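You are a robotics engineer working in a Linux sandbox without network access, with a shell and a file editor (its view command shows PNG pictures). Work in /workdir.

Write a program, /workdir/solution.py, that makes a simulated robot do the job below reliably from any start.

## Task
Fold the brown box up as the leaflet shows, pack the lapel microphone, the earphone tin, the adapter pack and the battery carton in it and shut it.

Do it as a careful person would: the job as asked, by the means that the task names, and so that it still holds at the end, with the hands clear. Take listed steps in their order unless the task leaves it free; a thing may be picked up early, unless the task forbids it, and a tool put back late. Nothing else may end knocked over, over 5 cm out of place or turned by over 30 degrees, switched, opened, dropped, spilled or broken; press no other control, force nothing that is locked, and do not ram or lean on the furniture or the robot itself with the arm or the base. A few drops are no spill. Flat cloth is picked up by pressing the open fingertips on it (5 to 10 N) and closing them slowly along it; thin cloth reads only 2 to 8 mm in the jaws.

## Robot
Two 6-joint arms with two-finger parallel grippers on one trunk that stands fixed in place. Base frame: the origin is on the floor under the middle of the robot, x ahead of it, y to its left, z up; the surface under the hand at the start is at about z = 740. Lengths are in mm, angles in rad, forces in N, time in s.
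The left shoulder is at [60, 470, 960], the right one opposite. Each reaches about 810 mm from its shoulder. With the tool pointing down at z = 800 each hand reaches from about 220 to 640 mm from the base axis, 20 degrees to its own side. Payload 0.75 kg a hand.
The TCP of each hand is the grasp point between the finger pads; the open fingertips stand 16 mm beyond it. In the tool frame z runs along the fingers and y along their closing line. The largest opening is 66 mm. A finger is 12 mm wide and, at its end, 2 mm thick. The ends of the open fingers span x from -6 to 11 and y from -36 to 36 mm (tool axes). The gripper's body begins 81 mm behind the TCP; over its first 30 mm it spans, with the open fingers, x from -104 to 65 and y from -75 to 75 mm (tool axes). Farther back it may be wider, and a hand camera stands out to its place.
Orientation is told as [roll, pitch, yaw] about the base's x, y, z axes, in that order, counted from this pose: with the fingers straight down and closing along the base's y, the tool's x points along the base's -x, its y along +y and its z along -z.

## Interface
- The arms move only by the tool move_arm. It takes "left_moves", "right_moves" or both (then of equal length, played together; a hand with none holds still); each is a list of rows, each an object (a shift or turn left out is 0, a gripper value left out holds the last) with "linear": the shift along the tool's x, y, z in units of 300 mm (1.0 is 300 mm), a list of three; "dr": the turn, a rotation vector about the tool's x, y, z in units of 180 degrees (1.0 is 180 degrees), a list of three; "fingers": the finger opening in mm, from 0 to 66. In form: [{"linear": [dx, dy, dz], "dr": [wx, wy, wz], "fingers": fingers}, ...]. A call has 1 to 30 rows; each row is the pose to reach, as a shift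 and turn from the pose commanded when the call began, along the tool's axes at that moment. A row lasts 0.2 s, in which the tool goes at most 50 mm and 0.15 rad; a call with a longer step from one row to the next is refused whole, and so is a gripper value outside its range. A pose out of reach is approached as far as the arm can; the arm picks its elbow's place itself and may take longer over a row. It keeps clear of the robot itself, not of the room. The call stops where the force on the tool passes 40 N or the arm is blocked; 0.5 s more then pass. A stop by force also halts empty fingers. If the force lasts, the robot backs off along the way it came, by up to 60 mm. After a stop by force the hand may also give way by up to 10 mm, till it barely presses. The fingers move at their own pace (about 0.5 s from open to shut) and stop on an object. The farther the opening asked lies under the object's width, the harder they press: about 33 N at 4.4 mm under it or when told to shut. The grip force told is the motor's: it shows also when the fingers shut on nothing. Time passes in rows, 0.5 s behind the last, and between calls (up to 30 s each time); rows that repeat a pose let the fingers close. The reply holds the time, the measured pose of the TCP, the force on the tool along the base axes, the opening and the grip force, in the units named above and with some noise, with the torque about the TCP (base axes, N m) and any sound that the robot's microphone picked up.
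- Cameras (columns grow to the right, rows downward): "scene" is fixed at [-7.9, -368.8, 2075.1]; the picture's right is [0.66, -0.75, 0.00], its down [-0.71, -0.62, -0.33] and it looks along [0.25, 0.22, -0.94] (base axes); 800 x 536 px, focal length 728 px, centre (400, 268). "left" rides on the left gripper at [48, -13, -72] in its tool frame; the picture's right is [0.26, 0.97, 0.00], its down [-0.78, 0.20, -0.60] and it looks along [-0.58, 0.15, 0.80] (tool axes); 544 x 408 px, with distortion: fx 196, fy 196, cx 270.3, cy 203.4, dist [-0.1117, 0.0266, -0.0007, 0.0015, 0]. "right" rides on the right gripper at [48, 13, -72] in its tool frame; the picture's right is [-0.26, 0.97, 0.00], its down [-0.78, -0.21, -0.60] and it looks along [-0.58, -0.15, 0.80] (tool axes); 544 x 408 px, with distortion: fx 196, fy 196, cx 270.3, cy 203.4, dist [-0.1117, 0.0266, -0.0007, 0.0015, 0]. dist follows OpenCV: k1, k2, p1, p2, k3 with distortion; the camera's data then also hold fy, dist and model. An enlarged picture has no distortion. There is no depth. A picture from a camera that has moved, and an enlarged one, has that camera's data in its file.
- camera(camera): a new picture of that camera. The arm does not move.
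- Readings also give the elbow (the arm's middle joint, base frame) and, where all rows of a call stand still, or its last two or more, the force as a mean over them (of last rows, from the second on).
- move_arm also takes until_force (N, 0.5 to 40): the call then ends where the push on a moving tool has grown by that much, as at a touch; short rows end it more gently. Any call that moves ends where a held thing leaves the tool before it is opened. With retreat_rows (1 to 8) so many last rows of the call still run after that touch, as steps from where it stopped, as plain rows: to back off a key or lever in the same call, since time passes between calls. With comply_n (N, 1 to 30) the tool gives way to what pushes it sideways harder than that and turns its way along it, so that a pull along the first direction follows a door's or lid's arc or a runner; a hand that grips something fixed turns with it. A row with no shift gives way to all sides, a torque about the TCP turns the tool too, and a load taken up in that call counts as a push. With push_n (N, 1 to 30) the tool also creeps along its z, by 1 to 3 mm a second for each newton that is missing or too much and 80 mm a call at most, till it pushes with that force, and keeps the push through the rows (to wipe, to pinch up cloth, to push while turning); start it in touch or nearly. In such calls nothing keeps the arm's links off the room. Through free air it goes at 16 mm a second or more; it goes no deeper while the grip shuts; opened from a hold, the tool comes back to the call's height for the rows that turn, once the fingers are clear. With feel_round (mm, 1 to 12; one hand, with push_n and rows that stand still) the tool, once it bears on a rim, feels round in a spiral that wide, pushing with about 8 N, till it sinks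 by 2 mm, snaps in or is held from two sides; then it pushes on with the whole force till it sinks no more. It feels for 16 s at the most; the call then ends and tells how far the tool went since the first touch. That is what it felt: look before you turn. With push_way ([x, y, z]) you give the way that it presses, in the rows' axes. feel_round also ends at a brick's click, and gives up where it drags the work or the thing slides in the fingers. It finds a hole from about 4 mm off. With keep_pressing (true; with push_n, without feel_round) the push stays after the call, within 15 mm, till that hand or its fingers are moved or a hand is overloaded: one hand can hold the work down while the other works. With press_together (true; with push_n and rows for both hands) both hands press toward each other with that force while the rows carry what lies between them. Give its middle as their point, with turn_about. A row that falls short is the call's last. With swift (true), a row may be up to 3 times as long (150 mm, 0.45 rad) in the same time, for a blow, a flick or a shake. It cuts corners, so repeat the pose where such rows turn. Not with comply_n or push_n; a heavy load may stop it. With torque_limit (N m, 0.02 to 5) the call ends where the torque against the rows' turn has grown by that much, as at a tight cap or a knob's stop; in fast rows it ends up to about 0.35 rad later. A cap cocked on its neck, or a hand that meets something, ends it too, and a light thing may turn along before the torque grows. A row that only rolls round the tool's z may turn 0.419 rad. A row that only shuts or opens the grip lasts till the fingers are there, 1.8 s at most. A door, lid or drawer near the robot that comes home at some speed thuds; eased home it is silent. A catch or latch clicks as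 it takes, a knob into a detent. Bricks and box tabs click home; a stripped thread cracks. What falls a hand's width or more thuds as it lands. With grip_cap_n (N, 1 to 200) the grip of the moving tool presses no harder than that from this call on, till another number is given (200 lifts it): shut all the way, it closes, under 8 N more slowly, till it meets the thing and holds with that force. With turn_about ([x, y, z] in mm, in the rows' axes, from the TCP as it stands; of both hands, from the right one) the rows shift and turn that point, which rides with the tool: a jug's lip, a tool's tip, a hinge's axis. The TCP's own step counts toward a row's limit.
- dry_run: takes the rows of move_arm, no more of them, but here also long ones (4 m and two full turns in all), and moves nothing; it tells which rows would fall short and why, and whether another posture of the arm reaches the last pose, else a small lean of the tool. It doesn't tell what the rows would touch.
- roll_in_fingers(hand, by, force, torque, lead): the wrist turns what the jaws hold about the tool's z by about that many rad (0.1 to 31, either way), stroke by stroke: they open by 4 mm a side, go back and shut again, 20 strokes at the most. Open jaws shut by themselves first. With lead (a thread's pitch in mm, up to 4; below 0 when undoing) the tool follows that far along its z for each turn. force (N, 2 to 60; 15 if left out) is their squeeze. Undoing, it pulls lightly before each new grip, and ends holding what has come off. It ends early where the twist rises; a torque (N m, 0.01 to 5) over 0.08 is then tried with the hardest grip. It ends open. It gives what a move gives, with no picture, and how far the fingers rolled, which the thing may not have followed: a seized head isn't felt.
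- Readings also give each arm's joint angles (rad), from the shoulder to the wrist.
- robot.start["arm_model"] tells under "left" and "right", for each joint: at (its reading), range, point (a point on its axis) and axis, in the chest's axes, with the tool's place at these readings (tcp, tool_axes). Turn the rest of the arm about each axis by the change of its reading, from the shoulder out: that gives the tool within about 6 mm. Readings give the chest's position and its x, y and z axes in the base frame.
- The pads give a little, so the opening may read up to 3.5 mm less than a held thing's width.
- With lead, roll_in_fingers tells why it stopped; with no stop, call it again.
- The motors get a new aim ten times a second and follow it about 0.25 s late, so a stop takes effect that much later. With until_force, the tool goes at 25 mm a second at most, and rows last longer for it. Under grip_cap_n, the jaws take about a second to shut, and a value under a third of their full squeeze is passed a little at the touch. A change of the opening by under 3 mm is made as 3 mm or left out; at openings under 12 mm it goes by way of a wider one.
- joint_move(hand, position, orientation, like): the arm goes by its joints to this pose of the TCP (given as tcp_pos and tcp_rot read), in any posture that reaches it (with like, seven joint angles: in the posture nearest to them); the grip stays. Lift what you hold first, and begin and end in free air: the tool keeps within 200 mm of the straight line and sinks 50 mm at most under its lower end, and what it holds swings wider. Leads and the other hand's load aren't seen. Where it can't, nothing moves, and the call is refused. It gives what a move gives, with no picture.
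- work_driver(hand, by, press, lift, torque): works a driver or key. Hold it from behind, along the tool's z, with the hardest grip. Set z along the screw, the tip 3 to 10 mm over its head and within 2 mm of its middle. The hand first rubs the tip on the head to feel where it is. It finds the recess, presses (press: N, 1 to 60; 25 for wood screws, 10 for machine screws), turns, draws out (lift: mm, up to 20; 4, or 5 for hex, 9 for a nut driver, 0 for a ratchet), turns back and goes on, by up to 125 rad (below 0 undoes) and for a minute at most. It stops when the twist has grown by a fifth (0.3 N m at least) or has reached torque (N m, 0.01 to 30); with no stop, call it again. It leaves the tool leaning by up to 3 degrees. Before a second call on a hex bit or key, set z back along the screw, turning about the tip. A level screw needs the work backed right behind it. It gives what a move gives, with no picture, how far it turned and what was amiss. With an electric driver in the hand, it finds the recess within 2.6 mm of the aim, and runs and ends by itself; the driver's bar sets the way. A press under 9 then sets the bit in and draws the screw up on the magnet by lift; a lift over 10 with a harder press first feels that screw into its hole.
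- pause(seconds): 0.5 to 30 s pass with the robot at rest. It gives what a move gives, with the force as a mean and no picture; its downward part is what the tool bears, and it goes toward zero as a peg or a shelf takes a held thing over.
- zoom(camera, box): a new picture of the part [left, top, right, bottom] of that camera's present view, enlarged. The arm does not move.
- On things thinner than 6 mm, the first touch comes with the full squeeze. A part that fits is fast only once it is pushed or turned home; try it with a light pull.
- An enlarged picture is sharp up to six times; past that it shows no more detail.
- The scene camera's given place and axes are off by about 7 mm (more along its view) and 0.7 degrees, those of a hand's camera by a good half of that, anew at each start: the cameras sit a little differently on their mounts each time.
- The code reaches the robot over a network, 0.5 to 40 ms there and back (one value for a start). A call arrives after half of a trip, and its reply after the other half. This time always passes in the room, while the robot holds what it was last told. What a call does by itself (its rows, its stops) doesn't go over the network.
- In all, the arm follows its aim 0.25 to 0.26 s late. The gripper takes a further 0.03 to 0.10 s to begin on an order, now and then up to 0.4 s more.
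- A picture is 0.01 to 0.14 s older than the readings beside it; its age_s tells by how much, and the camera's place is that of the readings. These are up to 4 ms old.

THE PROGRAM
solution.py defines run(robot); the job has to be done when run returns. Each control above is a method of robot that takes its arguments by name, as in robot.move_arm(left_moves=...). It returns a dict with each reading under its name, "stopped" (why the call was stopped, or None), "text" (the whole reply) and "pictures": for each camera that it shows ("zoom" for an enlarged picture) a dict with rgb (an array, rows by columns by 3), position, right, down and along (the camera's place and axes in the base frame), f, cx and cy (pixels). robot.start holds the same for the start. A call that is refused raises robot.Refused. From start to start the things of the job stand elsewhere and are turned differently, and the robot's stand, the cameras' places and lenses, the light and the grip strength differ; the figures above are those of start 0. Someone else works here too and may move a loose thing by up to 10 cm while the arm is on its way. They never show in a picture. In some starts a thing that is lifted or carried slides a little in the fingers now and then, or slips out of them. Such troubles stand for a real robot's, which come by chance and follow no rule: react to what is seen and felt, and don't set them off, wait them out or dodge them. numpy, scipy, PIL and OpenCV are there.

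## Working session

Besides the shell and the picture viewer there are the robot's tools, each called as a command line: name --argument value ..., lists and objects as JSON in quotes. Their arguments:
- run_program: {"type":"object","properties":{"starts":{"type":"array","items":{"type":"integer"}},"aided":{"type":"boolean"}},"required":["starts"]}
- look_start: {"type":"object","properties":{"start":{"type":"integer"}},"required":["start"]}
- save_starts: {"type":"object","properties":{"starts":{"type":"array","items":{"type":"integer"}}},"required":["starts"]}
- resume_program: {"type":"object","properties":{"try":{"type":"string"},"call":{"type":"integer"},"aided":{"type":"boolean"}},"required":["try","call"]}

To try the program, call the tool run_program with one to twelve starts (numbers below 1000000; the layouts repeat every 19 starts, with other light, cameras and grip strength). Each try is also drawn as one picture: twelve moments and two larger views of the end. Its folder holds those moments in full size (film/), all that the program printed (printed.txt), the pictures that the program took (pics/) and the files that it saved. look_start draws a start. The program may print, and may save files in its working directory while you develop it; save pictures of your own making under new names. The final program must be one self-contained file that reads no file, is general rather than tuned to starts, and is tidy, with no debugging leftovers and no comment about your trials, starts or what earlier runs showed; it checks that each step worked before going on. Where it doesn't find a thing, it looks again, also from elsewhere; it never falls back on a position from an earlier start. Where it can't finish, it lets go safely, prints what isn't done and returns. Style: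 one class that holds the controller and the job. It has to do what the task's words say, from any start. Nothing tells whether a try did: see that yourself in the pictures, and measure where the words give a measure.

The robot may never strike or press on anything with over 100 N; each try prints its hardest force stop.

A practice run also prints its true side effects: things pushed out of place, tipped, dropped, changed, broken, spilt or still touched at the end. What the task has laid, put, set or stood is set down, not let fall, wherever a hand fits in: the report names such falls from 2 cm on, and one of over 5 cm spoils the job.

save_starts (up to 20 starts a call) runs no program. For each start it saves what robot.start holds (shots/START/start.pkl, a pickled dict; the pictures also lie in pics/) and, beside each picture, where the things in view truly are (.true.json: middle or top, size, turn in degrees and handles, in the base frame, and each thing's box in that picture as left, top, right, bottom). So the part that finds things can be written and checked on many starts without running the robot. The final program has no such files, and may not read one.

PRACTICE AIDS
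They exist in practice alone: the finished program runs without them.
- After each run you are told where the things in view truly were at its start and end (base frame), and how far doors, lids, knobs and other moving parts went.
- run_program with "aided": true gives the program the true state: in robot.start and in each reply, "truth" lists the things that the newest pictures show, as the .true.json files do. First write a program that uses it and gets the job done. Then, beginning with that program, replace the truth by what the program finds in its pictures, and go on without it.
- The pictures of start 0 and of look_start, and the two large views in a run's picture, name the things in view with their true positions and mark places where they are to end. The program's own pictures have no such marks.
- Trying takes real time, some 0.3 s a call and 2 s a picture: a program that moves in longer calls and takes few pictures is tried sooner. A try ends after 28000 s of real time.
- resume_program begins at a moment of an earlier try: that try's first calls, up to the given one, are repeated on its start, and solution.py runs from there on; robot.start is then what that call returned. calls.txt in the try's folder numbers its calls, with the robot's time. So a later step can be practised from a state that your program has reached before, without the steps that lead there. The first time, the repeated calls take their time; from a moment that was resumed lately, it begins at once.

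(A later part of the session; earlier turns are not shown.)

run_program --starts '[124,125,126,127,128,129,130,131,132,133,134,136]' --aided true

```text
start 124: the program ran to its end; ended at 1548 s after 892 calls; force stops 2, the hardest at 40 N; side effects: none; picture: runs/066_start124/film.png
truly, at the start (base frame, mm): brown box middle [467.0, 3.0, 741.0], turned 6.0 degrees; lapel microphone middle [480.0, -278.0, 754.0], turned -89.0 degrees; brown box inside top [467.0, 4.0, 743.0], turned 6.0 degrees; earphone tin middle [400.0, -275.0, 754.0], turned -92.0 degrees; adapter pack middle [325.0, -271.0, 754.0], turned -95.0 degrees; battery carton middle [258.0, -268.0, 753.0], turned -88.0 degrees; brown box left side middle [346.0, -10.0, 741.0], turned to 0.0 degrees (shut 90.0, open 0.0); brown box left back ear middle [335.0, 106.0, 741.0], turned to 0.0 degrees (shut 90.0, open 0.0); brown box left front ear middle [358.0, -126.0, 741.0], turned to -0.0 degrees (shut 90.0, open 0.0); goods tray middle [373.0, -273.0, 745.0], turned -92.0 degrees; brown box back wall middle [455.0, 118.0, 741.0], turned to -0.0 degrees (shut 90.0, open 0.0); brown box front wall middle [479.0, -113.0, 741.0], turned to -0.0 degrees (shut 90.0, open 0.0); brown box left lid wing middle [333.0, 221.0, 741.0], turned to 0.0 degrees (shut 90.0, open 0.0); brown box wall top middle [481.0, -141.0, 741.0], turned to -0.0 degrees (shut 90.0, open 0.0); brown box inner wall middle [484.0, -168.0, 741.0], turned to 0.0 degrees (shut 90.0, open 0.0); brown box lid middle [444.0, 229.0, 741.0], turned to 0.0 degrees (shut 90.0, open 0.0)
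truly, at the end (base frame, mm): brown box middle [432.0, -50.0, 741.0], turned 1.0 degrees; brown box inside top [432.0, -49.0, 743.0], turned 1.0 degrees; goods tray middle [372.0, -273.0, 745.0], turned -92.0 degrees
truly, parts that move: brown box left side turns from 90 (shut) to 0 (open) degrees: 0 at the start, 0 to 158 on the way, 89.9 at the end; brown box left back ear turns from 90 (shut) to 0 (open) degrees: 0 at the start, -69.1 to 146 on the way, 89.4 at the end; brown box left front ear turns from 90 (shut) to 0 (open) degrees: -0 at the start, -69.1 to 145.1 on the way, 89.6 at the end; brown box back wall turns from 90 (shut) to 0 (open) degrees: -0 at the start, -0.1 to 90.5 on the way, 87.6 at the end; brown box front wall turns from 90 (shut) to 0 (open) degrees: -0 at the start, -0.2 to 90.6 on the way, 89.5 at the end; brown box left lid wing turns from 90 (shut) to 0 (open) degrees: 0 at the start, 0 to 156.7 on the way, 90.7 at the end; brown box wall top turns from 90 (shut) to 0 (open) degrees: -0 at the start, -0 to 98.2 on the way, 82.7 at the end; brown box inner wall turns from 90 (shut) to 0 (open) degrees: 0 at the start, -0.2 to 99.9 on the way, 96.4 at the end

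start 125: the program ran to its end; ended at 1440 s after 833 calls; force stops 0; side effects: none; picture: runs/066_start125/film.png
truly, at the start (base frame, mm): brown box middle [405.0, 19.0, 741.0], turned -3.0 degrees; lapel microphone middle [550.0, -258.0, 754.0], turned -76.0 degrees; brown box inside top [405.0, 21.0, 743.0], turned -3.0 degrees; earphone tin middle [471.0, -274.0, 754.0], turned -79.0 degrees; adapter pack middle [398.0, -289.0, 754.0], turned -82.0 degrees; battery carton middle [332.0, -302.0, 753.0], turned -75.0 degrees; brown box left side middle [284.0, 26.0, 741.0], turned to 0.0 degrees (shut 90.0, open 0.0); brown box back wall middle [411.0, 135.0, 741.0], turned to -0.0 degrees (shut 90.0, open 0.0); brown box left back ear middle [290.0, 141.0, 741.0], turned to 0.0 degrees (shut 90.0, open 0.0); brown box front wall middle [399.0, -97.0, 741.0], turned to -0.0 degrees (shut 90.0, open 0.0); brown box left front ear middle [278.0, -92.0, 741.0], turned to -0.0 degrees (shut 90.0, open 0.0); goods tray middle [445.0, -279.0, 745.0], turned -79.0 degrees; brown box wall top middle [397.0, -125.0, 741.0], turned to -0.0 degrees (shut 90.0, open 0.0); brown box right side middle [526.0, 12.0, 741.0], turned to 0.0 degrees (shut 90.0, open 0.0); brown box inner wall middle [396.0, -152.0, 741.0], turned to 0.0 degrees (shut 90.0, open 0.0); brown box right back ear middle [532.0, 128.0, 741.0], turned to 0.0 degrees (shut 90.0, open 0.0)
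truly, at the end (base frame, mm): brown box middle [420.0, -64.0, 741.0], turned 0.0 degrees; lapel microphone middle [455.0, -89.0, 753.0], turned -90.0 degrees; brown box inside top [420.0, -62.0, 743.0], turned 0.0 degrees; goods tray middle [445.0, -279.0, 745.0], turned -79.0 degrees; brown box wall top middle [420.0, -152.0, 791.0], turned to 83.5 degrees (shut 90.0, open 0.0)
truly, parts that move: brown box left side turns from 90 (shut) to 0 (open) degrees: 0 at the start, 0 to 157.7 on the way, 89.8 at the end; brown box back wall turns from 90 (shut) to 0 (open) degrees: -0 at the start, -0.1 to 90.5 on the way, 87.6 at the end; brown box left back ear turns from 90 (shut) to 0 (open) degrees: 0 at the start, -68.1 to 144.3 on the way, 89.4 at the end; brown box front wall turns from 90 (shut) to 0 (open) degrees: -0 at the start, -0.3 to 90.6 on the way, 89.5 at the end; brown box left front ear turns from 90 (shut) to 0 (open) degrees: -0 at the start, -68.1 to 145.5 on the way, 89.6 at the end; brown box wall top turns from 90 (shut) to 0 (open) degrees: -0 at the start, -0.1 to 98 on the way, 83.5 at the end; brown box right side turns from 90 (shut) to 0 (open) degrees: 0 at the start, 0 to 156.9 on the way, 89.9 at the end; brown box inner wall turns from 90 (shut) to 0 (open) degrees: 0 at the start, -0.2 to 98.8 on the way, 95.6 at the end

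start 126: the program ran to its end; ended at 1469 s after 855 calls; force stops 0; side effects: none; picture: runs/066_start126/film.png
truly, at the start (base frame, mm): brown box middle [471.0, 11.0, 741.0], turned 7.0 degrees; lapel microphone middle [641.0, -275.0, 754.0], turned -93.0 degrees; brown box inside top [471.0, 12.0, 743.0], turned 7.0 degrees; earphone tin middle [560.0, -267.0, 754.0], turned -96.0 degrees; adapter pack middle [486.0, -259.0, 754.0], turned -99.0 degrees; battery carton middle [419.0, -253.0, 753.0], turned -92.0 degrees; brown box left back ear middle [337.0, 112.0, 741.0], turned to 0.0 degrees (shut 90.0, open 0.0); brown box left side middle [351.0, -3.0, 741.0], turned to -0.0 degrees (shut 90.0, open 0.0); brown box back wall middle [458.0, 126.0, 741.0], turned to -0.0 degrees (shut 90.0, open 0.0); brown box left lid wing middle [334.0, 227.0, 741.0], turned to 0.0 degrees (shut 90.0, open 0.0); brown box lid middle [445.0, 236.0, 741.0], turned to -0.0 degrees (shut 90.0, open 0.0); goods tray middle [533.0, -264.0, 745.0], turned -96.0 degrees; brown box left front ear middle [364.0, -120.0, 741.0], turned to -0.0 degrees (shut 90.0, open 0.0); brown box front wall middle [484.0, -105.0, 741.0], turned to -0.0 degrees (shut 90.0, open 0.0); brown box inner wall middle [491.0, -160.0, 741.0], turned to 0.0 degrees (shut 90.0, open 0.0); brown box right back ear middle [578.0, 140.0, 741.0], turned to 0.0 degrees (shut 90.0, open 0.0)
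truly, at the end (base frame, mm): brown box middle [448.0, -57.0, 741.0], turned -1.0 degrees; lapel microphone middle [482.0, -86.0, 753.0], turned -91.0 degrees; brown box inside top [448.0, -55.0, 743.0], turned -1.0 degrees; goods tray middle [534.0, -264.0, 745.0], turned -96.0 degrees
truly, parts that move: brown box left back ear turns from 90 (shut) to 0 (open) degrees: 0 at the start, -67.8 to 147.1 on the way, 89.4 at the end; brown box left side turns from 90 (shut) to 0 (open) degrees: -0 at the start, -0 to 157.6 on the way, 90.1 at the end; brown box back wall turns from 90 (shut) to 0 (open) degrees: -0 at the start, -0.1 to 90.5 on the way, 87.5 at the end; brown box left lid wing turns from 90 (shut) to 0 (open) degrees: 0 at the start, 0 to 151 on the way, 89.7 at the end; brown box lid turns from 90 (shut) to 0 (open) degrees: -0 at the start, -1.2 to 94.2 on the way, 94.2 at the end; brown box left front ear turns from 90 (shut) to 0 (open) degrees: -0 at the start, -67.9 to 144 on the way, 89.6 at the end; brown box front wall turns from 90 (shut) to 0 (open) degrees: -0 at the start, -0.3 to 90.7 on the way, 89.5 at the end; brown box inner wall turns from 90 (shut) to 0 (open) degrees: 0 at the start, -0.3 to 99.9 on the way, 96.9 at the end

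start 127: the program ran to its end; ended at 1405 s after 809 calls; force stops 0; side effects: none; picture: runs/066_start127/film.png
truly, at the start (base frame, mm): brown box middle [376.0, 34.0, 741.0], turned -8.0 degrees; lapel microphone middle [494.0, -279.0, 754.0], turned -89.0 degrees; brown box inside top [376.0, 35.0, 743.0], turned -8.0 degrees; earphone tin middle [413.0, -276.0, 754.0], turned -92.0 degrees; adapter pack middle [339.0, -274.0, 754.0], turned -95.0 degrees; battery carton middle [272.0, -271.0, 753.0], turned -88.0 degrees; brown box left side middle [256.0, 51.0, 741.0], turned to 0.0 degrees (shut 90.0, open 0.0); brown box back wall middle [392.0, 149.0, 741.0], turned to -0.0 degrees (shut 90.0, open 0.0); goods tray middle [386.0, -275.0, 745.0], turned -92.0 degrees; brown box front wall middle [359.0, -81.0, 741.0], turned to -0.0 degrees (shut 90.0, open 0.0); brown box left back ear middle [272.0, 166.0, 741.0], turned to 0.0 degrees (shut 90.0, open 0.0); brown box right side middle [495.0, 17.0, 741.0], turned to 0.0 degrees (shut 90.0, open 0.0); brown box left front ear middle [239.0, -65.0, 741.0], turned to -0.0 degrees (shut 90.0, open 0.0); brown box wall top middle [355.0, -109.0, 741.0], turned to -0.0 degrees (shut 90.0, open 0.0); brown box inner wall middle [351.0, -136.0, 741.0], turned to 0.0 degrees (shut 90.0, open 0.0); brown box right back ear middle [512.0, 131.0, 741.0], turned to 0.0 degrees (shut 90.0, open 0.0)
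truly, at the end (base frame, mm): brown box middle [421.0, -56.0, 741.0], turned 2.0 degrees; brown box inside top [421.0, -54.0, 743.0], turned 2.0 degrees; goods tray middle [386.0, -275.0, 745.0], turned -92.0 degrees; brown box wall top middle [424.0, -144.0, 791.0], turned to 81.0 degrees (shut 90.0, open 0.0)
truly, parts that move: brown box left side turns from 90 (shut) to 0 (open) degrees: 0 at the start, 0 to 158 on the way, 89.9 at the end; brown box back wall turns from 90 (shut) to 0 (open) degrees: -0 at the start, -0.1 to 90.5 on the way, 87.5 at the end; brown box front wall turns from 90 (shut) to 0 (open) degrees: -0 at the start, -0.2 to 90.7 on the way, 89.5 at the end; brown box left back ear turns from 90 (shut) to 0 (open) degrees: 0 at the start, -69.2 to 147.8 on the way, 89.4 at the end; brown box right side turns from 90 (shut) to 0 (open) degrees: 0 at the start, 0 to 158.8 on the way, 89.9 at the end; brown box left front ear turns from 90 (shut) to 0 (open) degrees: -0 at the start, -69.2 to 144.8 on the way, 89.6 at the end; brown box wall top turns from 90 (shut) to 0 (open) degrees: -0 at the start, -0 to 97.5 on the way, 81 at the end; brown box inner wall turns from 90 (shut) to 0 (open) degrees: 0 at the start, -0.3 to 109.4 on the way, 98.1 at the end

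start 128: the program ran to its end; ended at 1597 s after 923 calls; force stops 1, the hardest at 40 N; side effects: none; picture: runs/066_start128/film.png
truly, at the start (base frame, mm): brown box middle [427.0, 28.0, 741.0], turned -6.0 degrees; lapel microphone middle [560.0, -266.0, 754.0], turned -80.0 degrees; brown box inside top [427.0, 30.0, 743.0], turned -6.0 degrees; earphone tin middle [480.0, -276.0, 754.0], turned -83.0 degrees; adapter pack middle [405.0, -284.0, 754.0], turned -86.0 degrees; battery carton middle [339.0, -292.0, 753.0], turned -79.0 degrees; brown box left side middle [307.0, 42.0, 741.0], turned to 0.0 degrees (shut 90.0, open 0.0); brown box left front ear middle [294.0, -75.0, 741.0], turned to -0.0 degrees (shut 90.0, open 0.0); goods tray middle [453.0, -279.0, 745.0], turned -83.0 degrees; brown box front wall middle [414.0, -87.0, 741.0], turned to -0.0 degrees (shut 90.0, open 0.0); brown box wall top middle [411.0, -115.0, 741.0], turned to -0.0 degrees (shut 90.0, open 0.0); brown box left back ear middle [320.0, 157.0, 741.0], turned to 0.0 degrees (shut 90.0, open 0.0); brown box inner wall middle [408.0, -142.0, 741.0], turned to 0.0 degrees (shut 90.0, open 0.0); brown box back wall middle [440.0, 144.0, 741.0], turned to -0.0 degrees (shut 90.0, open 0.0); brown box right side middle [548.0, 14.0, 741.0], turned to 0.0 degrees (shut 90.0, open 0.0); brown box right front ear middle [534.0, -102.0, 741.0], turned to -0.0 degrees (shut 90.0, open 0.0)
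truly, at the end (base frame, mm): brown box middle [429.0, -52.0, 741.0], turned 3.0 degrees; lapel microphone middle [464.0, -76.0, 753.0], turned -88.0 degrees; brown box inside top [429.0, -51.0, 743.0], turned 3.0 degrees; goods tray middle [453.0, -279.0, 745.0], turned -83.0 degrees
truly, parts that move: brown box left side turns from 90 (shut) to 0 (open) degrees: 0 at the start, 0 to 158.3 on the way, 89.9 at the end; brown box left front ear turns from 90 (shut) to 0 (open) degrees: -0 at the start, -69.7 to 147.9 on the way, 89.6 at the end; brown box front wall turns from 90 (shut) to 0 (open) degrees: -0 at the start, -0.2 to 90.6 on the way, 89.5 at the end; brown box wall top turns from 90 (shut) to 0 (open) degrees: -0 at the start, -0 to 98.4 on the way, 80.7 at the end; brown box left back ear turns from 90 (shut) to 0 (open) degrees: 0 at the start, -69.6 to 145.6 on the way, 89.4 at the end; brown box inner wall turns from 90 (shut) to 0 (open) degrees: 0 at the start, -0.2 to 109.6 on the way, 98.3 at the end; brown box back wall turns from 90 (shut) to 0 (open) degrees: -0 at the start, -0.7 to 90.5 on the way, 87.6 at the end; brown box right side turns from 90 (shut) to 0 (open) degrees: 0 at the start, 0 to 154.1 on the way, 89.8 at the end

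start 129: the program ran to its end; ended at 1444 s after 844 calls; force stops 0; side effects: none; picture: runs/066_start129/film.png
truly, at the start (base frame, mm): brown box middle [466.0, 5.0, 741.0], turned 2.0 degrees; lapel microphone middle [535.0, -276.0, 754.0], turned -93.0 degrees; brown box inside top [466.0, 7.0, 743.0], turned 2.0 degrees; earphone tin middle [454.0, -267.0, 754.0], turned -96.0 degrees; adapter pack middle [380.0, -260.0, 754.0], turned -99.0 degrees; battery carton middle [313.0, -253.0, 753.0], turned -92.0 degrees; brown box left side middle [345.0, 2.0, 741.0], turned to 0.0 degrees (shut 90.0, open 0.0); brown box left back ear middle [342.0, 117.0, 741.0], turned to 0.0 degrees (shut 90.0, open 0.0); goods tray middle [427.0, -265.0, 745.0], turned -96.0 degrees; brown box left front ear middle [348.0, -116.0, 741.0], turned to -0.0 degrees (shut 90.0, open 0.0); brown box back wall middle [463.0, 121.0, 741.0], turned to -0.0 degrees (shut 90.0, open 0.0); brown box front wall middle [469.0, -111.0, 741.0], turned to -0.0 degrees (shut 90.0, open 0.0); brown box inner wall middle [470.0, -167.0, 741.0], turned to 0.0 degrees (shut 90.0, open 0.0); brown box left lid wing middle [348.0, 232.0, 741.0], turned to 0.0 degrees (shut 90.0, open 0.0); brown box wall top middle [470.0, -139.0, 741.0], turned to -0.0 degrees (shut 90.0, open 0.0); brown box lid middle [460.0, 232.0, 741.0], turned to 0.0 degrees (shut 90.0, open 0.0)
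truly, at the end (base frame, mm): brown box middle [427.0, -57.0, 741.0], turned 3.0 degrees; brown box inside top [427.0, -55.0, 743.0], turned 3.0 degrees; goods tray middle [427.0, -265.0, 745.0], turned -96.0 degrees; brown box wall top middle [431.0, -145.0, 791.0], turned to 81.4 degrees (shut 90.0, open 0.0)
truly, parts that move: brown box left side turns from 90 (shut) to 0 (open) degrees: 0 at the start, 0 to 157.9 on the way, 89.8 at the end; brown box left back ear turns from 90 (shut) to 0 (open) degrees: 0 at the start, -68.8 to 147.5 on the way, 89.4 at the end; brown box left front ear turns from 90 (shut) to 0 (open) degrees: -0 at the start, -68.9 to 144.2 on the way, 89.6 at the end; brown box back wall turns from 90 (shut) to 0 (open) degrees: -0 at the start, -0.3 to 90.5 on the way, 87.5 at the end; brown box front wall turns from 90 (shut) to 0 (open) degrees: -0 at the start, -0.2 to 90.6 on the way, 89.5 at the end; brown box inner wall turns from 90 (shut) to 0 (open) degrees: 0 at the start, -0.2 to 109.5 on the way, 97.7 at the end; brown box left lid wing turns from 90 (shut) to 0 (open) degrees: 0 at the start, 0 to 158 on the way, 89.4 at the end; brown box wall top turns from 90 (shut) to 0 (open) degrees: -0 at the start, -0 to 98 on the way, 81.4 at the end

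start 130: the program ran to its end; ended at 1392 s after 812 calls; force stops 0; side effects: none; picture: runs/066_start130/film.png
truly, at the start (base frame, mm): brown box middle [407.0, -3.0, 741.0], turned 0.0 degrees; lapel microphone middle [562.0, -301.0, 754.0], turned -80.0 degrees; brown box inside top [407.0, -1.0, 743.0], turned 0.0 degrees; earphone tin middle [481.0, -311.0, 754.0], turned -83.0 degrees; adapter pack middle [407.0, -321.0, 754.0], turned -86.0 degrees; battery carton middle [340.0, -329.0, 753.0], turned -79.0 degrees; goods tray middle [454.0, -315.0, 745.0], turned -83.0 degrees; brown box inner wall middle [408.0, -175.0, 741.0], turned to 0.0 degrees (shut 90.0, open 0.0); brown box wall top middle [408.0, -147.0, 741.0], turned to -0.0 degrees (shut 90.0, open 0.0); brown box left side middle [286.0, -4.0, 741.0], turned to 0.0 degrees (shut 90.0, open 0.0); brown box left front ear middle [287.0, -121.0, 741.0], turned to -0.0 degrees (shut 90.0, open 0.0); brown box front wall middle [408.0, -119.0, 741.0], turned to -0.0 degrees (shut 90.0, open 0.0); brown box left back ear middle [285.0, 112.0, 741.0], turned to 0.0 degrees (shut 90.0, open 0.0); brown box back wall middle [406.0, 113.0, 741.0], turned to -0.0 degrees (shut 90.0, open 0.0); brown box right front ear middle [529.0, -120.0, 741.0], turned to -0.0 degrees (shut 90.0, open 0.0); brown box left lid wing middle [294.0, 227.0, 741.0], turned to 0.0 degrees (shut 90.0, open 0.0)
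truly, at the end (base frame, mm): brown box middle [426.0, -61.0, 741.0], turned 1.0 degrees; lapel microphone middle [459.0, -88.0, 753.0], turned -89.0 degrees; brown box inside top [426.0, -59.0, 743.0], turned 1.0 degrees; goods tray middle [454.0, -315.0, 745.0], turned -83.0 degrees; brown box wall top middle [427.0, -149.0, 791.0], turned to 82.8 degrees (shut 90.0, open 0.0)
truly, parts that move: brown box inner wall turns from 90 (shut) to 0 (open) degrees: 0 at the start, -0.3 to 98.7 on the way, 96.3 at the end; brown box wall top turns from 90 (shut) to 0 (open) degrees: -0 at the start, -0.2 to 97.5 on the way, 82.8 at the end; brown box left side turns from 90 (shut) to 0 (open) degrees: 0 at the start, 0 to 157.6 on the way, 89.8 at the end; brown box left front ear turns from 90 (shut) to 0 (open) degrees: -0 at the start, -67.9 to 144.1 on the way, 89.6 at the end; brown box front wall turns from 90 (shut) to 0 (open) degrees: -0 at the start, -0.2 to 90.6 on the way, 89.5 at the end; brown box left back ear turns from 90 (shut) to 0 (open) degrees: 0 at the start, -67.9 to 147.4 on the way, 89.4 at the end; brown box back wall turns from 90 (shut) to 0 (open) degrees: -0 at the start, -0.1 to 90.5 on the way, 87.5 at the end; brown box right front ear turns from 90 (shut) to 0 (open) degrees: -0 at the start, -70.1 to 144.9 on the way, 89.6 at the end

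start 131: the program ran to its end; ended at 1424 s after 822 calls; force stops 0; side effects: none; picture: runs/066_start131/film.png
truly, at the start (base frame, mm): brown box middle [439.0, 42.0, 741.0], turned -3.0 degrees; lapel microphone middle [587.0, -248.0, 754.0], turned -81.0 degrees; brown box inside top [439.0, 44.0, 743.0], turned -3.0 degrees; earphone tin middle [507.0, -257.0, 754.0], turned -84.0 degrees; adapter pack middle [432.0, -266.0, 754.0], turned -87.0 degrees; battery carton middle [366.0, -273.0, 753.0], turned -80.0 degrees; brown box left side middle [318.0, 48.0, 741.0], turned to 0.0 degrees (shut 90.0, open 0.0); brown box left front ear middle [312.0, -69.0, 741.0], turned to -0.0 degrees (shut 90.0, open 0.0); brown box front wall middle [433.0, -74.0, 741.0], turned to -0.0 degrees (shut 90.0, open 0.0); brown box left back ear middle [324.0, 164.0, 741.0], turned to 0.0 degrees (shut 90.0, open 0.0); brown box wall top middle [431.0, -102.0, 741.0], turned to -0.0 degrees (shut 90.0, open 0.0); brown box back wall middle [445.0, 158.0, 741.0], turned to -0.0 degrees (shut 90.0, open 0.0); brown box inner wall middle [430.0, -129.0, 741.0], turned to 0.0 degrees (shut 90.0, open 0.0); brown box right side middle [560.0, 36.0, 741.0], turned to 0.0 degrees (shut 90.0, open 0.0); brown box right front ear middle [553.0, -81.0, 741.0], turned to -0.0 degrees (shut 90.0, open 0.0); goods tray middle [480.0, -260.0, 745.0], turned -84.0 degrees
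truly, at the end (base frame, mm): brown box middle [427.0, -51.0, 741.0], turned 1.0 degrees; lapel microphone middle [461.0, -79.0, 753.0], turned -89.0 degrees; brown box inside top [427.0, -50.0, 743.0], turned 1.0 degrees; goods tray middle [480.0, -260.0, 745.0], turned -84.0 degrees
truly, parts that move: brown box left side turns from 90 (shut) to 0 (open) degrees: 0 at the start, 0 to 158.3 on the way, 90 at the end; brown box left front ear turns from 90 (shut) to 0 (open) degrees: -0 at the start, -70.1 to 144.5 on the way, 89.6 at the end; brown box front wall turns from 90 (shut) to 0 (open) degrees: -0 at the start, -0.2 to 90.6 on the way, 89.5 at the end; brown box left back ear turns from 90 (shut) to 0 (open) degrees: 0 at the start, -70 to 146.4 on the way, 89.4 at the end; brown box wall top turns from 90 (shut) to 0 (open) degrees: -0 at the start, -0 to 97.9 on the way, 81.5 at the end; brown box back wall turns from 90 (shut) to 0 (open) degrees: -0 at the start, -0.6 to 90.5 on the way, 87.6 at the end; brown box inner wall turns from 90 (shut) to 0 (open) degrees: 0 at the start, -0.3 to 109.6 on the way, 97.6 at the end; brown box right side turns from 90 (shut) to 0 (open) degrees: 0 at the start, 0 to 155.6 on the way, 89.9 at the end

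start 132: the program ran to its end; ended at 1607 s after 936 calls; force stops 0; side effects: none; picture: runs/066_start132/film.png
truly, at the start (base frame, mm): brown box middle [449.0, 56.0, 741.0], turned -4.0 degrees; lapel microphone middle [535.0, -300.0, 754.0], turned -100.0 degrees; brown box inside top [449.0, 58.0, 743.0], turned -4.0 degrees; earphone tin middle [456.0, -282.0, 754.0], turned -103.0 degrees; adapter pack middle [383.0, -265.0, 754.0], turned -106.0 degrees; battery carton middle [318.0, -250.0, 753.0], turned -99.0 degrees; brown box left side middle [328.0, 64.0, 741.0], turned to 0.0 degrees (shut 90.0, open 0.0); goods tray middle [430.0, -276.0, 745.0], turned -103.0 degrees; brown box left front ear middle [321.0, -53.0, 741.0], turned to -0.0 degrees (shut 90.0, open 0.0); brown box left back ear middle [336.0, 180.0, 741.0], turned to 0.0 degrees (shut 90.0, open 0.0); brown box front wall middle [442.0, -60.0, 741.0], turned to -0.0 degrees (shut 90.0, open 0.0); brown box back wall middle [457.0, 173.0, 741.0], turned to -0.0 degrees (shut 90.0, open 0.0); brown box wall top middle [440.0, -87.0, 741.0], turned to -0.0 degrees (shut 90.0, open 0.0); brown box inner wall middle [438.0, -115.0, 741.0], turned to 0.0 degrees (shut 90.0, open 0.0); brown box right side middle [570.0, 49.0, 741.0], turned to 0.0 degrees (shut 90.0, open 0.0); brown box left lid wing middle [353.0, 294.0, 741.0], turned to 0.0 degrees (shut 90.0, open 0.0)
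truly, at the end (base frame, mm): brown box middle [430.0, -61.0, 741.0], turned -2.0 degrees; brown box inside top [430.0, -59.0, 743.0], turned -2.0 degrees; goods tray middle [430.0, -276.0, 745.0], turned -103.0 degrees
truly, parts that move: brown box left side turns from 90 (shut) to 0 (open) degrees: 0 at the start, 0 to 158.4 on the way, 89.2 at the end; brown box left front ear turns from 90 (shut) to 0 (open) degrees: -0 at the start, -70.3 to 141.2 on the way, 89.6 at the end; brown box left back ear turns from 90 (shut) to 0 (open) degrees: 0 at the start, -70.3 to 146.9 on the way, 89.5 at the end; brown box front wall turns from 90 (shut) to 0 (open) degrees: -0 at the start, -0.2 to 90.6 on the way, 89.5 at the end; brown box back wall turns from 90 (shut) to 0 (open) degrees: -0 at the start, -0.5 to 90.5 on the way, 87.6 at the end; brown box wall top turns from 90 (shut) to 0 (open) degrees: -0 at the start, -0 to 98.1 on the way, 82.8 at the end; brown box inner wall turns from 90 (shut) to 0 (open) degrees: 0 at the start, -0.3 to 103.6 on the way, 96.3 at the end; brown box right side turns from 90 (shut) to 0 (open) degrees: 0 at the start, 0 to 158.9 on the way, 89.9 at the end

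start 133: the program ran to its end; ended at 1616 s after 943 calls; force stops 3, the hardest at 40 N; side effects: none; picture: runs/066_start133/film.png
truly, at the start (base frame, mm): brown box middle [398.0, -14.0, 741.0], turned 16.0 degrees; lapel microphone middle [486.0, -363.0, 754.0], turned -101.0 degrees; brown box inside top [397.0, -13.0, 743.0], turned 16.0 degrees; earphone tin middle [407.0, -343.0, 754.0], turned -104.0 degrees; adapter pack middle [335.0, -324.0, 754.0], turned -107.0 degrees; battery carton middle [270.0, -308.0, 753.0], turned -100.0 degrees; brown box left side middle [281.0, -47.0, 741.0], turned to 0.0 degrees (shut 90.0, open 0.0); brown box back wall middle [366.0, 98.0, 741.0], turned to -0.0 degrees (shut 90.0, open 0.0); brown box left back ear middle [250.0, 64.0, 741.0], turned to 0.0 degrees (shut 90.0, open 0.0); brown box front wall middle [429.0, -126.0, 741.0], turned to -0.0 degrees (shut 90.0, open 0.0); brown box left front ear middle [313.0, -160.0, 741.0], turned to -0.0 degrees (shut 90.0, open 0.0); brown box right side middle [514.0, 19.0, 741.0], turned to 0.0 degrees (shut 90.0, open 0.0); brown box wall top middle [437.0, -153.0, 741.0], turned to -0.0 degrees (shut 90.0, open 0.0); goods tray middle [381.0, -336.0, 745.0], turned -104.0 degrees; brown box right back ear middle [483.0, 130.0, 741.0], turned to 0.0 degrees (shut 90.0, open 0.0); brown box inner wall middle [444.0, -179.0, 741.0], turned to 0.0 degrees (shut 90.0, open 0.0)
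truly, at the end (base frame, mm): brown box middle [424.0, -51.0, 741.0], turned 2.0 degrees; lapel microphone middle [461.0, -74.0, 753.0], turned -88.0 degrees; brown box inside top [424.0, -49.0, 743.0], turned 2.0 degrees; goods tray middle [381.0, -336.0, 745.0], turned -104.0 degrees
truly, parts that move: brown box left side turns from 90 (shut) to 0 (open) degrees: 0 at the start, 0 to 155.5 on the way, 89.8 at the end; brown box back wall turns from 90 (shut) to 0 (open) degrees: -0 at the start, -0.1 to 90.5 on the way, 87.5 at the end; brown box left back ear turns from 90 (shut) to 0 (open) degrees: 0 at the start, -61.5 to 144.4 on the way, 89.4 at the end; brown box front wall turns from 90 (shut) to 0 (open) degrees: -0 at the start, -0.3 to 91.3 on the way, 89.5 at the end; brown box left front ear turns from 90 (shut) to 0 (open) degrees: -0 at the start, -61.5 to 146.7 on the way, 89.6 at the end; brown box right side turns from 90 (shut) to 0 (open) degrees: 0 at the start, 0 to 147.6 on the way, 89.4 at the end; brown box wall top turns from 90 (shut) to 0 (open) degrees: -0 at the start, -0 to 97.4 on the way, 81.2 at the end; brown box right back ear turns from 90 (shut) to 0 (open) degrees: 0 at the start, -31.4 to 148.4 on the way, 89.4 at the end

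start 134: the program ran to its end; ended at 1436 s after 844 calls; force stops 0; side effects: none; picture: runs/066_start134/film.png
truly, at the start (base frame, mm): brown box middle [440.0, 44.0, 741.0], turned -10.0 degrees; lapel microphone middle [540.0, -281.0, 754.0], turned -82.0 degrees; brown box inside top [440.0, 45.0, 743.0], turned -10.0 degrees; earphone tin middle [459.0, -288.0, 754.0], turned -85.0 degrees; adapter pack middle [384.0, -295.0, 754.0], turned -88.0 degrees; battery carton middle [318.0, -302.0, 753.0], turned -81.0 degrees; brown box left side middle [321.0, 64.0, 741.0], turned to 0.0 degrees (shut 90.0, open 0.0); brown box left front ear middle [301.0, -52.0, 741.0], turned to -0.0 degrees (shut 90.0, open 0.0); brown box front wall middle [420.0, -71.0, 741.0], turned to -0.0 degrees (shut 90.0, open 0.0); brown box wall top middle [416.0, -99.0, 741.0], turned to -0.0 degrees (shut 90.0, open 0.0); brown box left back ear middle [340.0, 178.0, 741.0], turned to 0.0 degrees (shut 90.0, open 0.0); brown box back wall middle [460.0, 158.0, 741.0], turned to -0.0 degrees (shut 90.0, open 0.0); brown box inner wall middle [411.0, -126.0, 741.0], turned to 0.0 degrees (shut 90.0, open 0.0); goods tray middle [432.0, -291.0, 745.0], turned -85.0 degrees; brown box right side middle [559.0, 23.0, 741.0], turned to 0.0 degrees (shut 90.0, open 0.0); brown box right front ear middle [539.0, -93.0, 741.0], turned to -0.0 degrees (shut 90.0, open 0.0)
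truly, at the end (base frame, mm): brown box middle [427.0, -53.0, 741.0], turned 2.0 degrees; brown box inside top [427.0, -51.0, 743.0], turned 2.0 degrees; goods tray middle [432.0, -291.0, 745.0], turned -85.0 degrees
truly, parts that move: brown box left side turns from 90 (shut) to 0 (open) degrees: 0 at the start, 0 to 157.9 on the way, 89.8 at the end; brown box left front ear turns from 90 (shut) to 0 (open) degrees: -0 at the start, -68.5 to 142.5 on the way, 89.6 at the end; brown box front wall turns from 90 (shut) to 0 (open) degrees: -0 at the start, -0.3 to 91.1 on the way, 89.5 at the end; brown box wall top turns from 90 (shut) to 0 (open) degrees: -0 at the start, -0 to 98 on the way, 80.7 at the end; brown box left back ear turns from 90 (shut) to 0 (open) degrees: 0 at the start, -68.4 to 146.7 on the way, 89.4 at the end; brown box back wall turns from 90 (shut) to 0 (open) degrees: -0 at the start, -0.9 to 90.5 on the way, 87.5 at the end; brown box inner wall turns from 90 (shut) to 0 (open) degrees: 0 at the start, -0.3 to 108.7 on the way, 98.4 at the end; brown box right side turns from 90 (shut) to 0 (open) degrees: 0 at the start, 0 to 146.7 on the way, 89.5 at the end

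start 136: the program ran to its end; ended at 1347 s after 767 calls; force stops 0; side effects: none; picture: runs/066_start136/film.png
truly, at the start (base frame, mm): brown box middle [486.0, 36.0, 741.0], turned -11.0 degrees; lapel microphone middle [630.0, -289.0, 754.0], turned -85.0 degrees; brown box inside top [487.0, 38.0, 743.0], turned -11.0 degrees; earphone tin middle [549.0, -292.0, 754.0], turned -88.0 degrees; adapter pack middle [474.0, -295.0, 754.0], turned -91.0 degrees; battery carton middle [407.0, -298.0, 753.0], turned -84.0 degrees; brown box left side middle [368.0, 59.0, 741.0], turned to 0.0 degrees (shut 90.0, open 0.0); brown box left front ear middle [345.0, -56.0, 741.0], turned to -0.0 degrees (shut 90.0, open 0.0); brown box left back ear middle [390.0, 173.0, 741.0], turned to 0.0 degrees (shut 90.0, open 0.0); brown box front wall middle [464.0, -78.0, 741.0], turned to -0.0 degrees (shut 90.0, open 0.0); brown box wall top middle [459.0, -106.0, 741.0], turned to -0.0 degrees (shut 90.0, open 0.0); brown box inner wall middle [454.0, -133.0, 741.0], turned to 0.0 degrees (shut 90.0, open 0.0); brown box back wall middle [509.0, 150.0, 741.0], turned to -0.0 degrees (shut 90.0, open 0.0); goods tray middle [522.0, -293.0, 745.0], turned -88.0 degrees; brown box right side middle [605.0, 13.0, 741.0], turned to 0.0 degrees (shut 90.0, open 0.0); brown box left lid wing middle [421.0, 283.0, 741.0], turned to 0.0 degrees (shut 90.0, open 0.0)
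truly, at the end (base frame, mm): brown box middle [436.0, -57.0, 741.0], turned -2.0 degrees; lapel microphone middle [630.0, -289.0, 754.0], turned -85.0 degrees; brown box inside top [436.0, -55.0, 743.0], turned -2.0 degrees; earphone tin middle [474.0, -5.0, 753.0], turned -88.0 degrees; adapter pack middle [474.0, -295.0, 754.0], turned -91.0 degrees; battery carton middle [401.0, -11.0, 752.0], turned -92.0 degrees; brown box lid flap middle [446.0, 208.0, 897.0], turned to 58.8 degrees (shut 90.0, open 0.0); goods tray middle [522.0, -293.0, 745.0], turned -88.0 degrees; brown box left lid wing middle [351.0, 137.0, 842.0], turned to 88.1 degrees (shut 90.0, open 0.0); brown box lid middle [444.0, 142.0, 824.0], turned to -0.3 degrees (shut 90.0, open 0.0)
truly, parts that move: brown box left side turns from 90 (shut) to 0 (open) degrees: 0 at the start, 0 to 156.3 on the way, 89.8 at the end; brown box left front ear turns from 90 (shut) to 0 (open) degrees: -0 at the start, -64.6 to 142.2 on the way, 89.6 at the end; brown box left back ear turns from 90 (shut) to 0 (open) degrees: 0 at the start, -64.5 to 146.4 on the way, 87 at the end; brown box front wall turns from 90 (shut) to 0 (open) degrees: -0 at the start, -0.2 to 90.6 on the way, 89.5 at the end; brown box wall top turns from 90 (shut) to 0 (open) degrees: -0 at the start, -0 to 97.4 on the way, 80.7 at the end; brown box inner wall turns from 90 (shut) to 0 (open) degrees: 0 at the start, -0.2 to 100.3 on the way, 98.3 at the end; brown box back wall turns from 90 (shut) to 0 (open) degrees: -0 at the start, -0.1 to 90.5 on the way, 37.9 at the end; brown box right side turns from 90 (shut) to 0 (open) degrees: 0 at the start, 0 to 157.9 on the way, 89.8 at the end
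```

```bash
cd /workdir && ./outs.sh 12 b
```

```text
== runs/066_start124
    cal rms 0.74  box [469.26   4.52 740.  ] 6.06
    [slide] STOP 197 stopped in row 4 (left hand): the force on the tool
  slide 189 -> 439 92 3.6  misfit 0.02
  turn_ear_in_near_front 226 -> 440 86 -0.1 {near side: 88, near front ear: 88} misfit 0.02
  turn_ear_in_far_front 252 -> 442 84 -0.7 {far front ear: 86} misfit 0.02
  turn_ear_in_far_back 303 -> 443 85 -0.7 {far back ear: 85} misfit 0.02
    [prise_front_14] STOP 347 stopped in row 4 (right hand): the force on the too
  prise_front_16 356 -> 448 83 -0.3 {inner wall: 12} misfit 0.02
  fold_front_raise_front_wall 384 -> 449 83 -0.3 {front wall: 50, wall top: 49} misfit 0.02
  prise_rim_far_wing_14 521 -> 436 -49 0.4  misfit 0.02 TRUE {far wing: 12}
  prise_rim_far_wing_16 548 -> 437 -47 3.1 {far wing: 20} 
  raise_lid 698 -> 434 -46 1.2 {back wall: 17} misfit 0.02 TRUE {flap: 61}
     find 791 battery carton hand 1.65 [-44.  45.] 2 (TRUE, [-35.0, 46.0, 12.0], 0)
      study battery carton 0.89 0.75 [[1.0, -0.0, 0.0, -33.49], [0.0, 1.0, 0.0, 47.63], [0.0, 0.0, 1.0, 12.5]]
     find 841 battery carton hand 1.52 [-44.  46.] 2 (TRUE, [-35.0, 46.0, 12.0], 0)
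      study battery carton 0.93 0.79 [[1.0, -0.03, 0.0, -33.65], [0.03, 1.0, 0.0, 47.34], [0.0, 0.0, 1.0, 12.5]]
  shut 845 -> 433 -47 0.6 {back wall: 86, lid: 98, flap: 87} TRUE {lid: 94}
  steps 32 slides 6
== runs/066_start125
    cal rms 0.69  box [405.72  20.66 740.  ] -3.13
  prise_side_far_16 107 -> 426 88 6.6 {far side: 16} TRUE {far side: 22}
  prise_rim_far_wing_16 508 -> 428 -59 3.6 {far wing: 17} 
  shut 783 -> 420 -61 0.4 {back wall: 88, lid: 97, flap: 87} 
  steps 30 slides 4
== runs/066_start126
    cal rms 0.58  box [467.23  13.64 740.  ] 7.21
  prise_side_far_16 106 -> 431 89 7.1 {far side: 26} TRUE {far side: 20}
  prise_rim_far_wing_16 491 -> 434 -47 2.4 {far wing: 16} TRUE {far wing: 20}
  shut 802 -> 446 -54 -0.3 {back wall: 88, lid: 92, flap: 87} 
  steps 30 slides 4
== runs/066_start127
    cal rms 0.55  box [376.46  28.58 740.  ] -8.5
  prise_rim_far_wing_16 481 -> 425 -56 3.7 {far wing: 14} TRUE {far wing: 20}
     find 715 battery carton hand 1.76 [-49.  45.] 2 (TRUE, [-38.0, 46.0, 12.0], 0)
      study battery carton 1.12 0.95 [[1.0, 0.0, 0.0, -36.6], [-0.0, 1.0, 0.0, 46.5], [0.0, 0.0, 1.0, 12.5]]
  shut 761 -> 422 -60 1.8 {back wall: 88, lid: 96, flap: 87} 
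  steps 29 slides 4
== runs/066_start128
    cal rms 0.66  box [425.85  28.5  740.  ] -6.78
  prise_side_far_16 109 -> 424 89 5.7 {far side: 11} 
    [prise_rim_far_wing_16] STOP 553 stopped in row 3 (right hand): the force on the too
  prise_rim_far_wing_16 535 -> 432 -52 1.8  TRUE {far wing: 10}
      study battery carton 0.75 0.51 [[1.0, -0.01, 0.0, -37.21], [0.01, 1.0, 0.0, 46.83], [0.0, 0.0, 1.0, 12.5]]
      study battery carton 0.71 0.49 [[1.0, -0.03, 0.0, -37.13], [0.03, 1.0, 0.0, 46.47], [0.0, 0.0, 1.0, 12.5]]
  shut 868 -> 428 -50 2.8 {back wall: 88, lid: 97, flap: 87} TRUE {near back ear: 89}
  steps 32 slides 5
== runs/066_start129
    cal rms 1.14  box [467.98   0.61 740.  ] 1.3
  prise_rim_far_wing_16 467 -> 429 -59 5.2 {far wing: 16} 
  fold_rim_near_wing 587 -> 427 -60 2.4 {near wing: 93} TRUE {flap: 15}
     find 729 battery carton scene 1.77 [-48.  45.] -4 (TRUE, [-35.0, 43.0, 12.0], 0)
      study battery carton 0.78 0.55 [[1.0, -0.03, 0.0, -34.19], [0.03, 1.0, 0.0, 43.9], [0.0, 0.0, 1.0, 12.5]]
     find 784 battery carton scene 1.75 [-49.  43.] 1 (TRUE, [-35.0, 43.0, 12.0], 0)
      study battery carton 0.85 0.63 [[1.0, -0.03, 0.0, -34.79], [0.03, 1.0, 0.0, 44.94], [0.0, 0.0, 1.0, 12.5]]
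  shut 795 -> 428 -59 2.4 {back wall: 88, lid: 96, flap: 87} 
  steps 29 slides 3
== runs/066_start130
    cal rms 1.01  box [406.81  -7.29 740.  ] -0.11
  prise_rim_far_wing_16 473 -> 430 -60 2.6 {far wing: 16} TRUE {far wing: 21}
     find 732 adapter pack hand 0.09 [ -29. -264.] 3 (TRUE, [-23.0, -265.0, 14.0], 0)
      study battery carton 0.76 0.65 [[1.0, 0.0, 0.0, -35.45], [-0.0, 1.0, 0.0, 46.6], [0.0, 0.0, 1.0, 12.5]]
  shut 763 -> 424 -64 0.2 {back wall: 88, lid: 97, flap: 87} 
  steps 28 slides 3
== runs/066_start131
    cal rms 0.7 f box [436.2   40.07 740.  ] -3.31
  prise_rim_far_wing_16 489 -> 433 -55 3.9 {far wing: 17} 
  raise_back_wall 661 -> 424 -52 0.4 {back wall: 38} TRUE {xy: [0.0, 3.0]}
  fetch_earphone_tin 679 -> 424 -52 0.4  TRUE {xy: [0.0, 3.0]}
  fetch_battery_carton 700 -> 424 -52 0.4  TRUE {xy: [0.0, 3.0]}
  fetch_lapel_microphone 723 -> 424 -52 0.4  TRUE {xy: [0.0, 3.0]}
  fetch_adapter_pack 743 -> 424 -52 0.4  TRUE {xy: [0.0, 3.0]}
  shut 769 -> 424 -52 0.6 {back wall: 86, lid: 99, flap: 87} TRUE {lid: 95}
  steps 29 slides 4
== runs/066_start132
    cal rms 0.64  box [447.85  61.37 740.  ] -3.28
  prise_side_far_14 188 -> 433 91 4.9 {far side: 26} TRUE {far back ear: 0}
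  fold_side_far 213 -> 432 93 6.4 {far side: 94, far front ear: -42, far back ear: -36} 
  prise_front_16 394 -> 442 88 0.8 {inner wall: 7} 
  prise_rim_far_wing_16 587 -> 433 -53 5.4 {far wing: 16} 
  shut 885 -> 429 -55 -2.0 {back wall: 87, lid: 97, flap: 87} TRUE {near back ear: 90}
  steps 34 slides 6
== runs/066_start133
    cal rms 0.63  box [402.66 -12.85 740.  ] 15.99
  prise_side_far_16 108 -> 434 88 9.1 {far side: 11} TRUE {far side: 21}
      check 158 5 0.0
    [slide] STOP 160 stopped in row 3 (left hand): the force on the tool
    [slide] STOP 179 stopped in row 4 (left hand): the force on the tool
    [slide] STOP 198 stopped in row 4 (left hand): the force on the tool
  fold_side_near 242 -> 442 92 -1.4 {near side: 92, near front ear: -36, near back ear: -30} TRUE {far side: 20}
  prise_rim_far_wing_16 609 -> 434 -49 3.9 {far wing: 14} TRUE {far wing: 19}
  shut 890 -> 429 -47 1.8 {back wall: 86, lid: 98, flap: 87} TRUE {lid: 94, near back ear: 89}
  steps 35 slides 8
== runs/066_start134
    cal rms 0.65  box [443.73  45.88 740.  ] -9.3
  prise_rim_far_wing_16 464 -> 434 -49 3.9 {far wing: 15} 
      upset: stopped in row 10 (right hand): the held thing left the tool; the commanded pose is now the measured one
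     find 681 earphone tin scene 0.35 [  31. -163.] 92 (TRUE, [29.0, -166.0, 16.0], 16)
     find 683 earphone tin hand 1.18 [ -22. -158.] 111 (TRUE, [29.0, -166.0, 16.0], 16)
     find 686 earphone tin hand 0.37 [  33. -164.] 70 (TRUE, [29.0, -166.0, 16.0], 16)
     find 688 earphone tin hand 1.45 [  30. -157.] 111 (TRUE, [29.0, -166.0, 16.0], 16)
     find 690 earphone tin hand 0.36 [  31. -162.] 90 (TRUE, [29.0, -166.0, 16.0], 16)
      study earphone tin 0.93 0.39 [[-0.23, -0.97, -0.05, 30.94], [0.91, -0.23, 0.35, -165.28], [-0.35, 0.04, 0.94, 15.56]]
  fetch_earphone_tin 681 -> 433 -48 2.1  
  fetch_earphone_tin 712 -> 433 -48 2.1  
  shut 797 -> 432 -50 2.0 {back wall: 88, lid: 96, flap: 87} 
  steps 30 slides 3
== runs/066_start136
    cal rms 0.91  box [486.54  38.06 740.  ] -10.5
  prise_rim_far_wing_16 483 -> 431 -58 3.6 {far wing: 16} TRUE {near wing: 14}
  fold_rim_near_wing 600 -> 418 -59 -4.7 {near wing: 93} TRUE {flap: 12}
    GIVEUP the right hand cant reach [ 630. -296.  829.] 759
  steps 29 slides 5
```

```bash
cd /workdir && tail -30 runs/066_start136/notes.txt | cut -c1-260; echo; grep -n "STOP" runs/066*/out.txt | cut -c1-420
```

```text
  [692] l up [-91, 163, 137] e [ 0  4 -5] w2 g12 {'lid': 5.8} box [ 1 -1] 0.0
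  [695] l open [-108, 223, 85] [-78, 223, 86] e [-2  0  0] w30 g0 {'near wing': 88.1, 'lid': -1.1} box [ 1 -1] 0.0
SEE 702 raise_lid [437. -53.] -1.6 {'front wall': 89.5, 'wall top': 80.0, 'inner wall': 99.0, 'back wall': 16.0, 'flap': 60.0, 'near side': 90.0, 'near front ear': 89.5, 'near back ear': 86.9, 'near wing': 87.6, 'far side': 90.0, 'far front ear': 89.5, 'far ba
STEP raise_back_wall 702
  easiest right (32, np.int64(85)) 13.4
SEE 719 raise_back_wall [436. -55.] -1.5 {'front wall': 89.5, 'wall top': 80.0, 'inner wall': 99.0, 'back wall': 37.5, 'flap': 58.0, 'near side': 90.0, 'near front ear': 89.5, 'near back ear': 85.0, 'near wing': 86.8, 'far side': 90.0, 'far front ear': 89.5, '
  find 720 earphone tin scene 0.55 [ 121. -231.] 51
STEP fetch_earphone_tin 720
  easiest right (16, 0, 1) 0.3
  find 722 earphone tin hand 0.26 [ 120. -234.] 9
  easiest right (16, 0, 1) 0.3
  [728] r at earphone tin [87, -233, 11] [153, -231, 11] e [0 0 1] w66 g0 {} box [1 0] -0.1
  [734] r down [11, 54, 12] [59, 54, 12] e [2 3 4] w48 g26 {} box [1 0] -0.1
SEE 738 fetch_earphone_tin [436. -55.] -1.5 {'front wall': 89.5, 'wall top': 80.0, 'inner wall': 99.0, 'back wall': 37.5, 'flap': 57.0, 'near side': 90.0, 'near front ear': 89.5, 'near back ear': 84.6, 'near wing': 86.8, 'far side': 90.0, 'far front ear': 89.5
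  find 739 earphone tin scene 0.05 [36. 54.] 55
  find 740 battery carton scene 0.13 [ -20. -241.] 7
STEP fetch_battery_carton 740
  easiest right (0, 0, 1) 1.5
  find 742 battery carton hand 0.09 [ -20. -242.] 8
  easiest right (0, 0, 1) 1.5
  [745] r at battery carton [-46, -247, 10] [3, -240, 10] e [-1 -1  0] w50 g0 {} box [1 0] -0.1
  [751] r down [-52, 45, 9] [-21, 46, 9] e [0 0 1] w31 g26 {} box [1 0] -0.1
SEE 755 fetch_battery_carton [436. -55.] -1.5 {'front wall': 89.5, 'wall top': 80.0, 'inner wall': 99.0, 'back wall': 37.5, 'flap': 56.6, 'near side': 90.0, 'near front ear': 89.5, 'near back ear': 84.2, 'near wing': 86.8, 'far side': 90.0, 'far front ear': 89
  find 756 battery carton scene 0.71 [-37.  46.] -180
  find 757 lapel microphone scene 0.06 [ 203. -225.] 8
STEP fetch_lapel_microphone 757
  easiest right (16, 4, 1) 0.2
  find 759 lapel microphone hand 0.19 [ 200. -229.] 7
  easiest right (8, 4, -1) 0.5
GIVEUP the right hand can't reach [ 630. -296.  829.] 759

runs/066_start124/out.txt:37:STOP 197 stopped in row 4 (left hand): the force on the tool passed its limit at 40 N (the readings are from after the stop); the commanded pose is now the measured one ('left', [17, 26, 119, 15, 25, -44], [4.6, -1.1, -0.7], [19.0, 235.0, 6.0]) ('right', [56, 59, 55, 10, 42, 147], [-7.5, -10.4, 2.7], [-29.0, -9.0, 8.0])
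runs/066_start124/out.txt:67:STOP 347 stopped in row 4 (right hand): the force on the tool passed its limit at 40 N (the readings are from after the stop); the commanded pose is now the measured one ('left', [32, 38, 103, 61, 30, -108], [-1.5, 2.4, 3.7], [-9.0, 44.0, 7.0]) ('right', [47, 53, 64, -5, 63, 44], [1.5, 1.4, 0.4], [0.0, -168.0, 4.0])
runs/066_start128/out.txt:94:STOP 553 stopped in row 3 (right hand): the force on the tool passed its limit at 40 N (the readings are from after the stop); the commanded pose is now the measured one ('left', [29, 56, 56, 3, 68, -61], [-12.0, 6.2, 3.0], [109.0, 243.0, 4.0]) ('right', [41, 42, 94, 50, 28, 96], [0.0, -0.3, 1.4], [-20.0, -3.0, 5.0])
runs/066_start133/out.txt:34:STOP 160 stopped in row 3 (left hand): the force on the tool passed its limit at 40 N (the readings are from after the stop); the commanded pose is now the measured one ('left', [17, 24, 124, 18, 22, -38], [4.8, -1.2, -0.4], [6.0, 241.0, 3.0]) ('right', [54, 62, 49, 14, 49, 155], [-6.0, -8.8, 1.2], [-26.0, -4.0, 5.0])
runs/066_start133/out.txt:40:STOP 179 stopped in row 4 (left hand): the force on the tool passed its limit at 40 N (the readings are from after the stop); the commanded pose is now the measured one ('left', [16, 25, 122, 16, 24, -37], [3.4, -0.5, 1.6], [6.0, 242.0, 3.0]) ('right', [54, 59, 54, 17, 44, 154], [-9.1, -10.8, 2.6], [-31.0, -6.0, 8.0])
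runs/066_start133/out.txt:46:STOP 198 stopped in row 4 (left hand): the force on the tool passed its limit at 40 N (the readings are from after the stop); the commanded pose is now the measured one ('left', [16, 26, 119, 16, 26, -42], [4.6, -1.5, 2.6], [13.0, 242.0, 3.0]) ('right', [55, 60, 52, 12, 47, 161], [-7.9, -10.1, 2.0], [-28.0, -8.0, 6.0])
```

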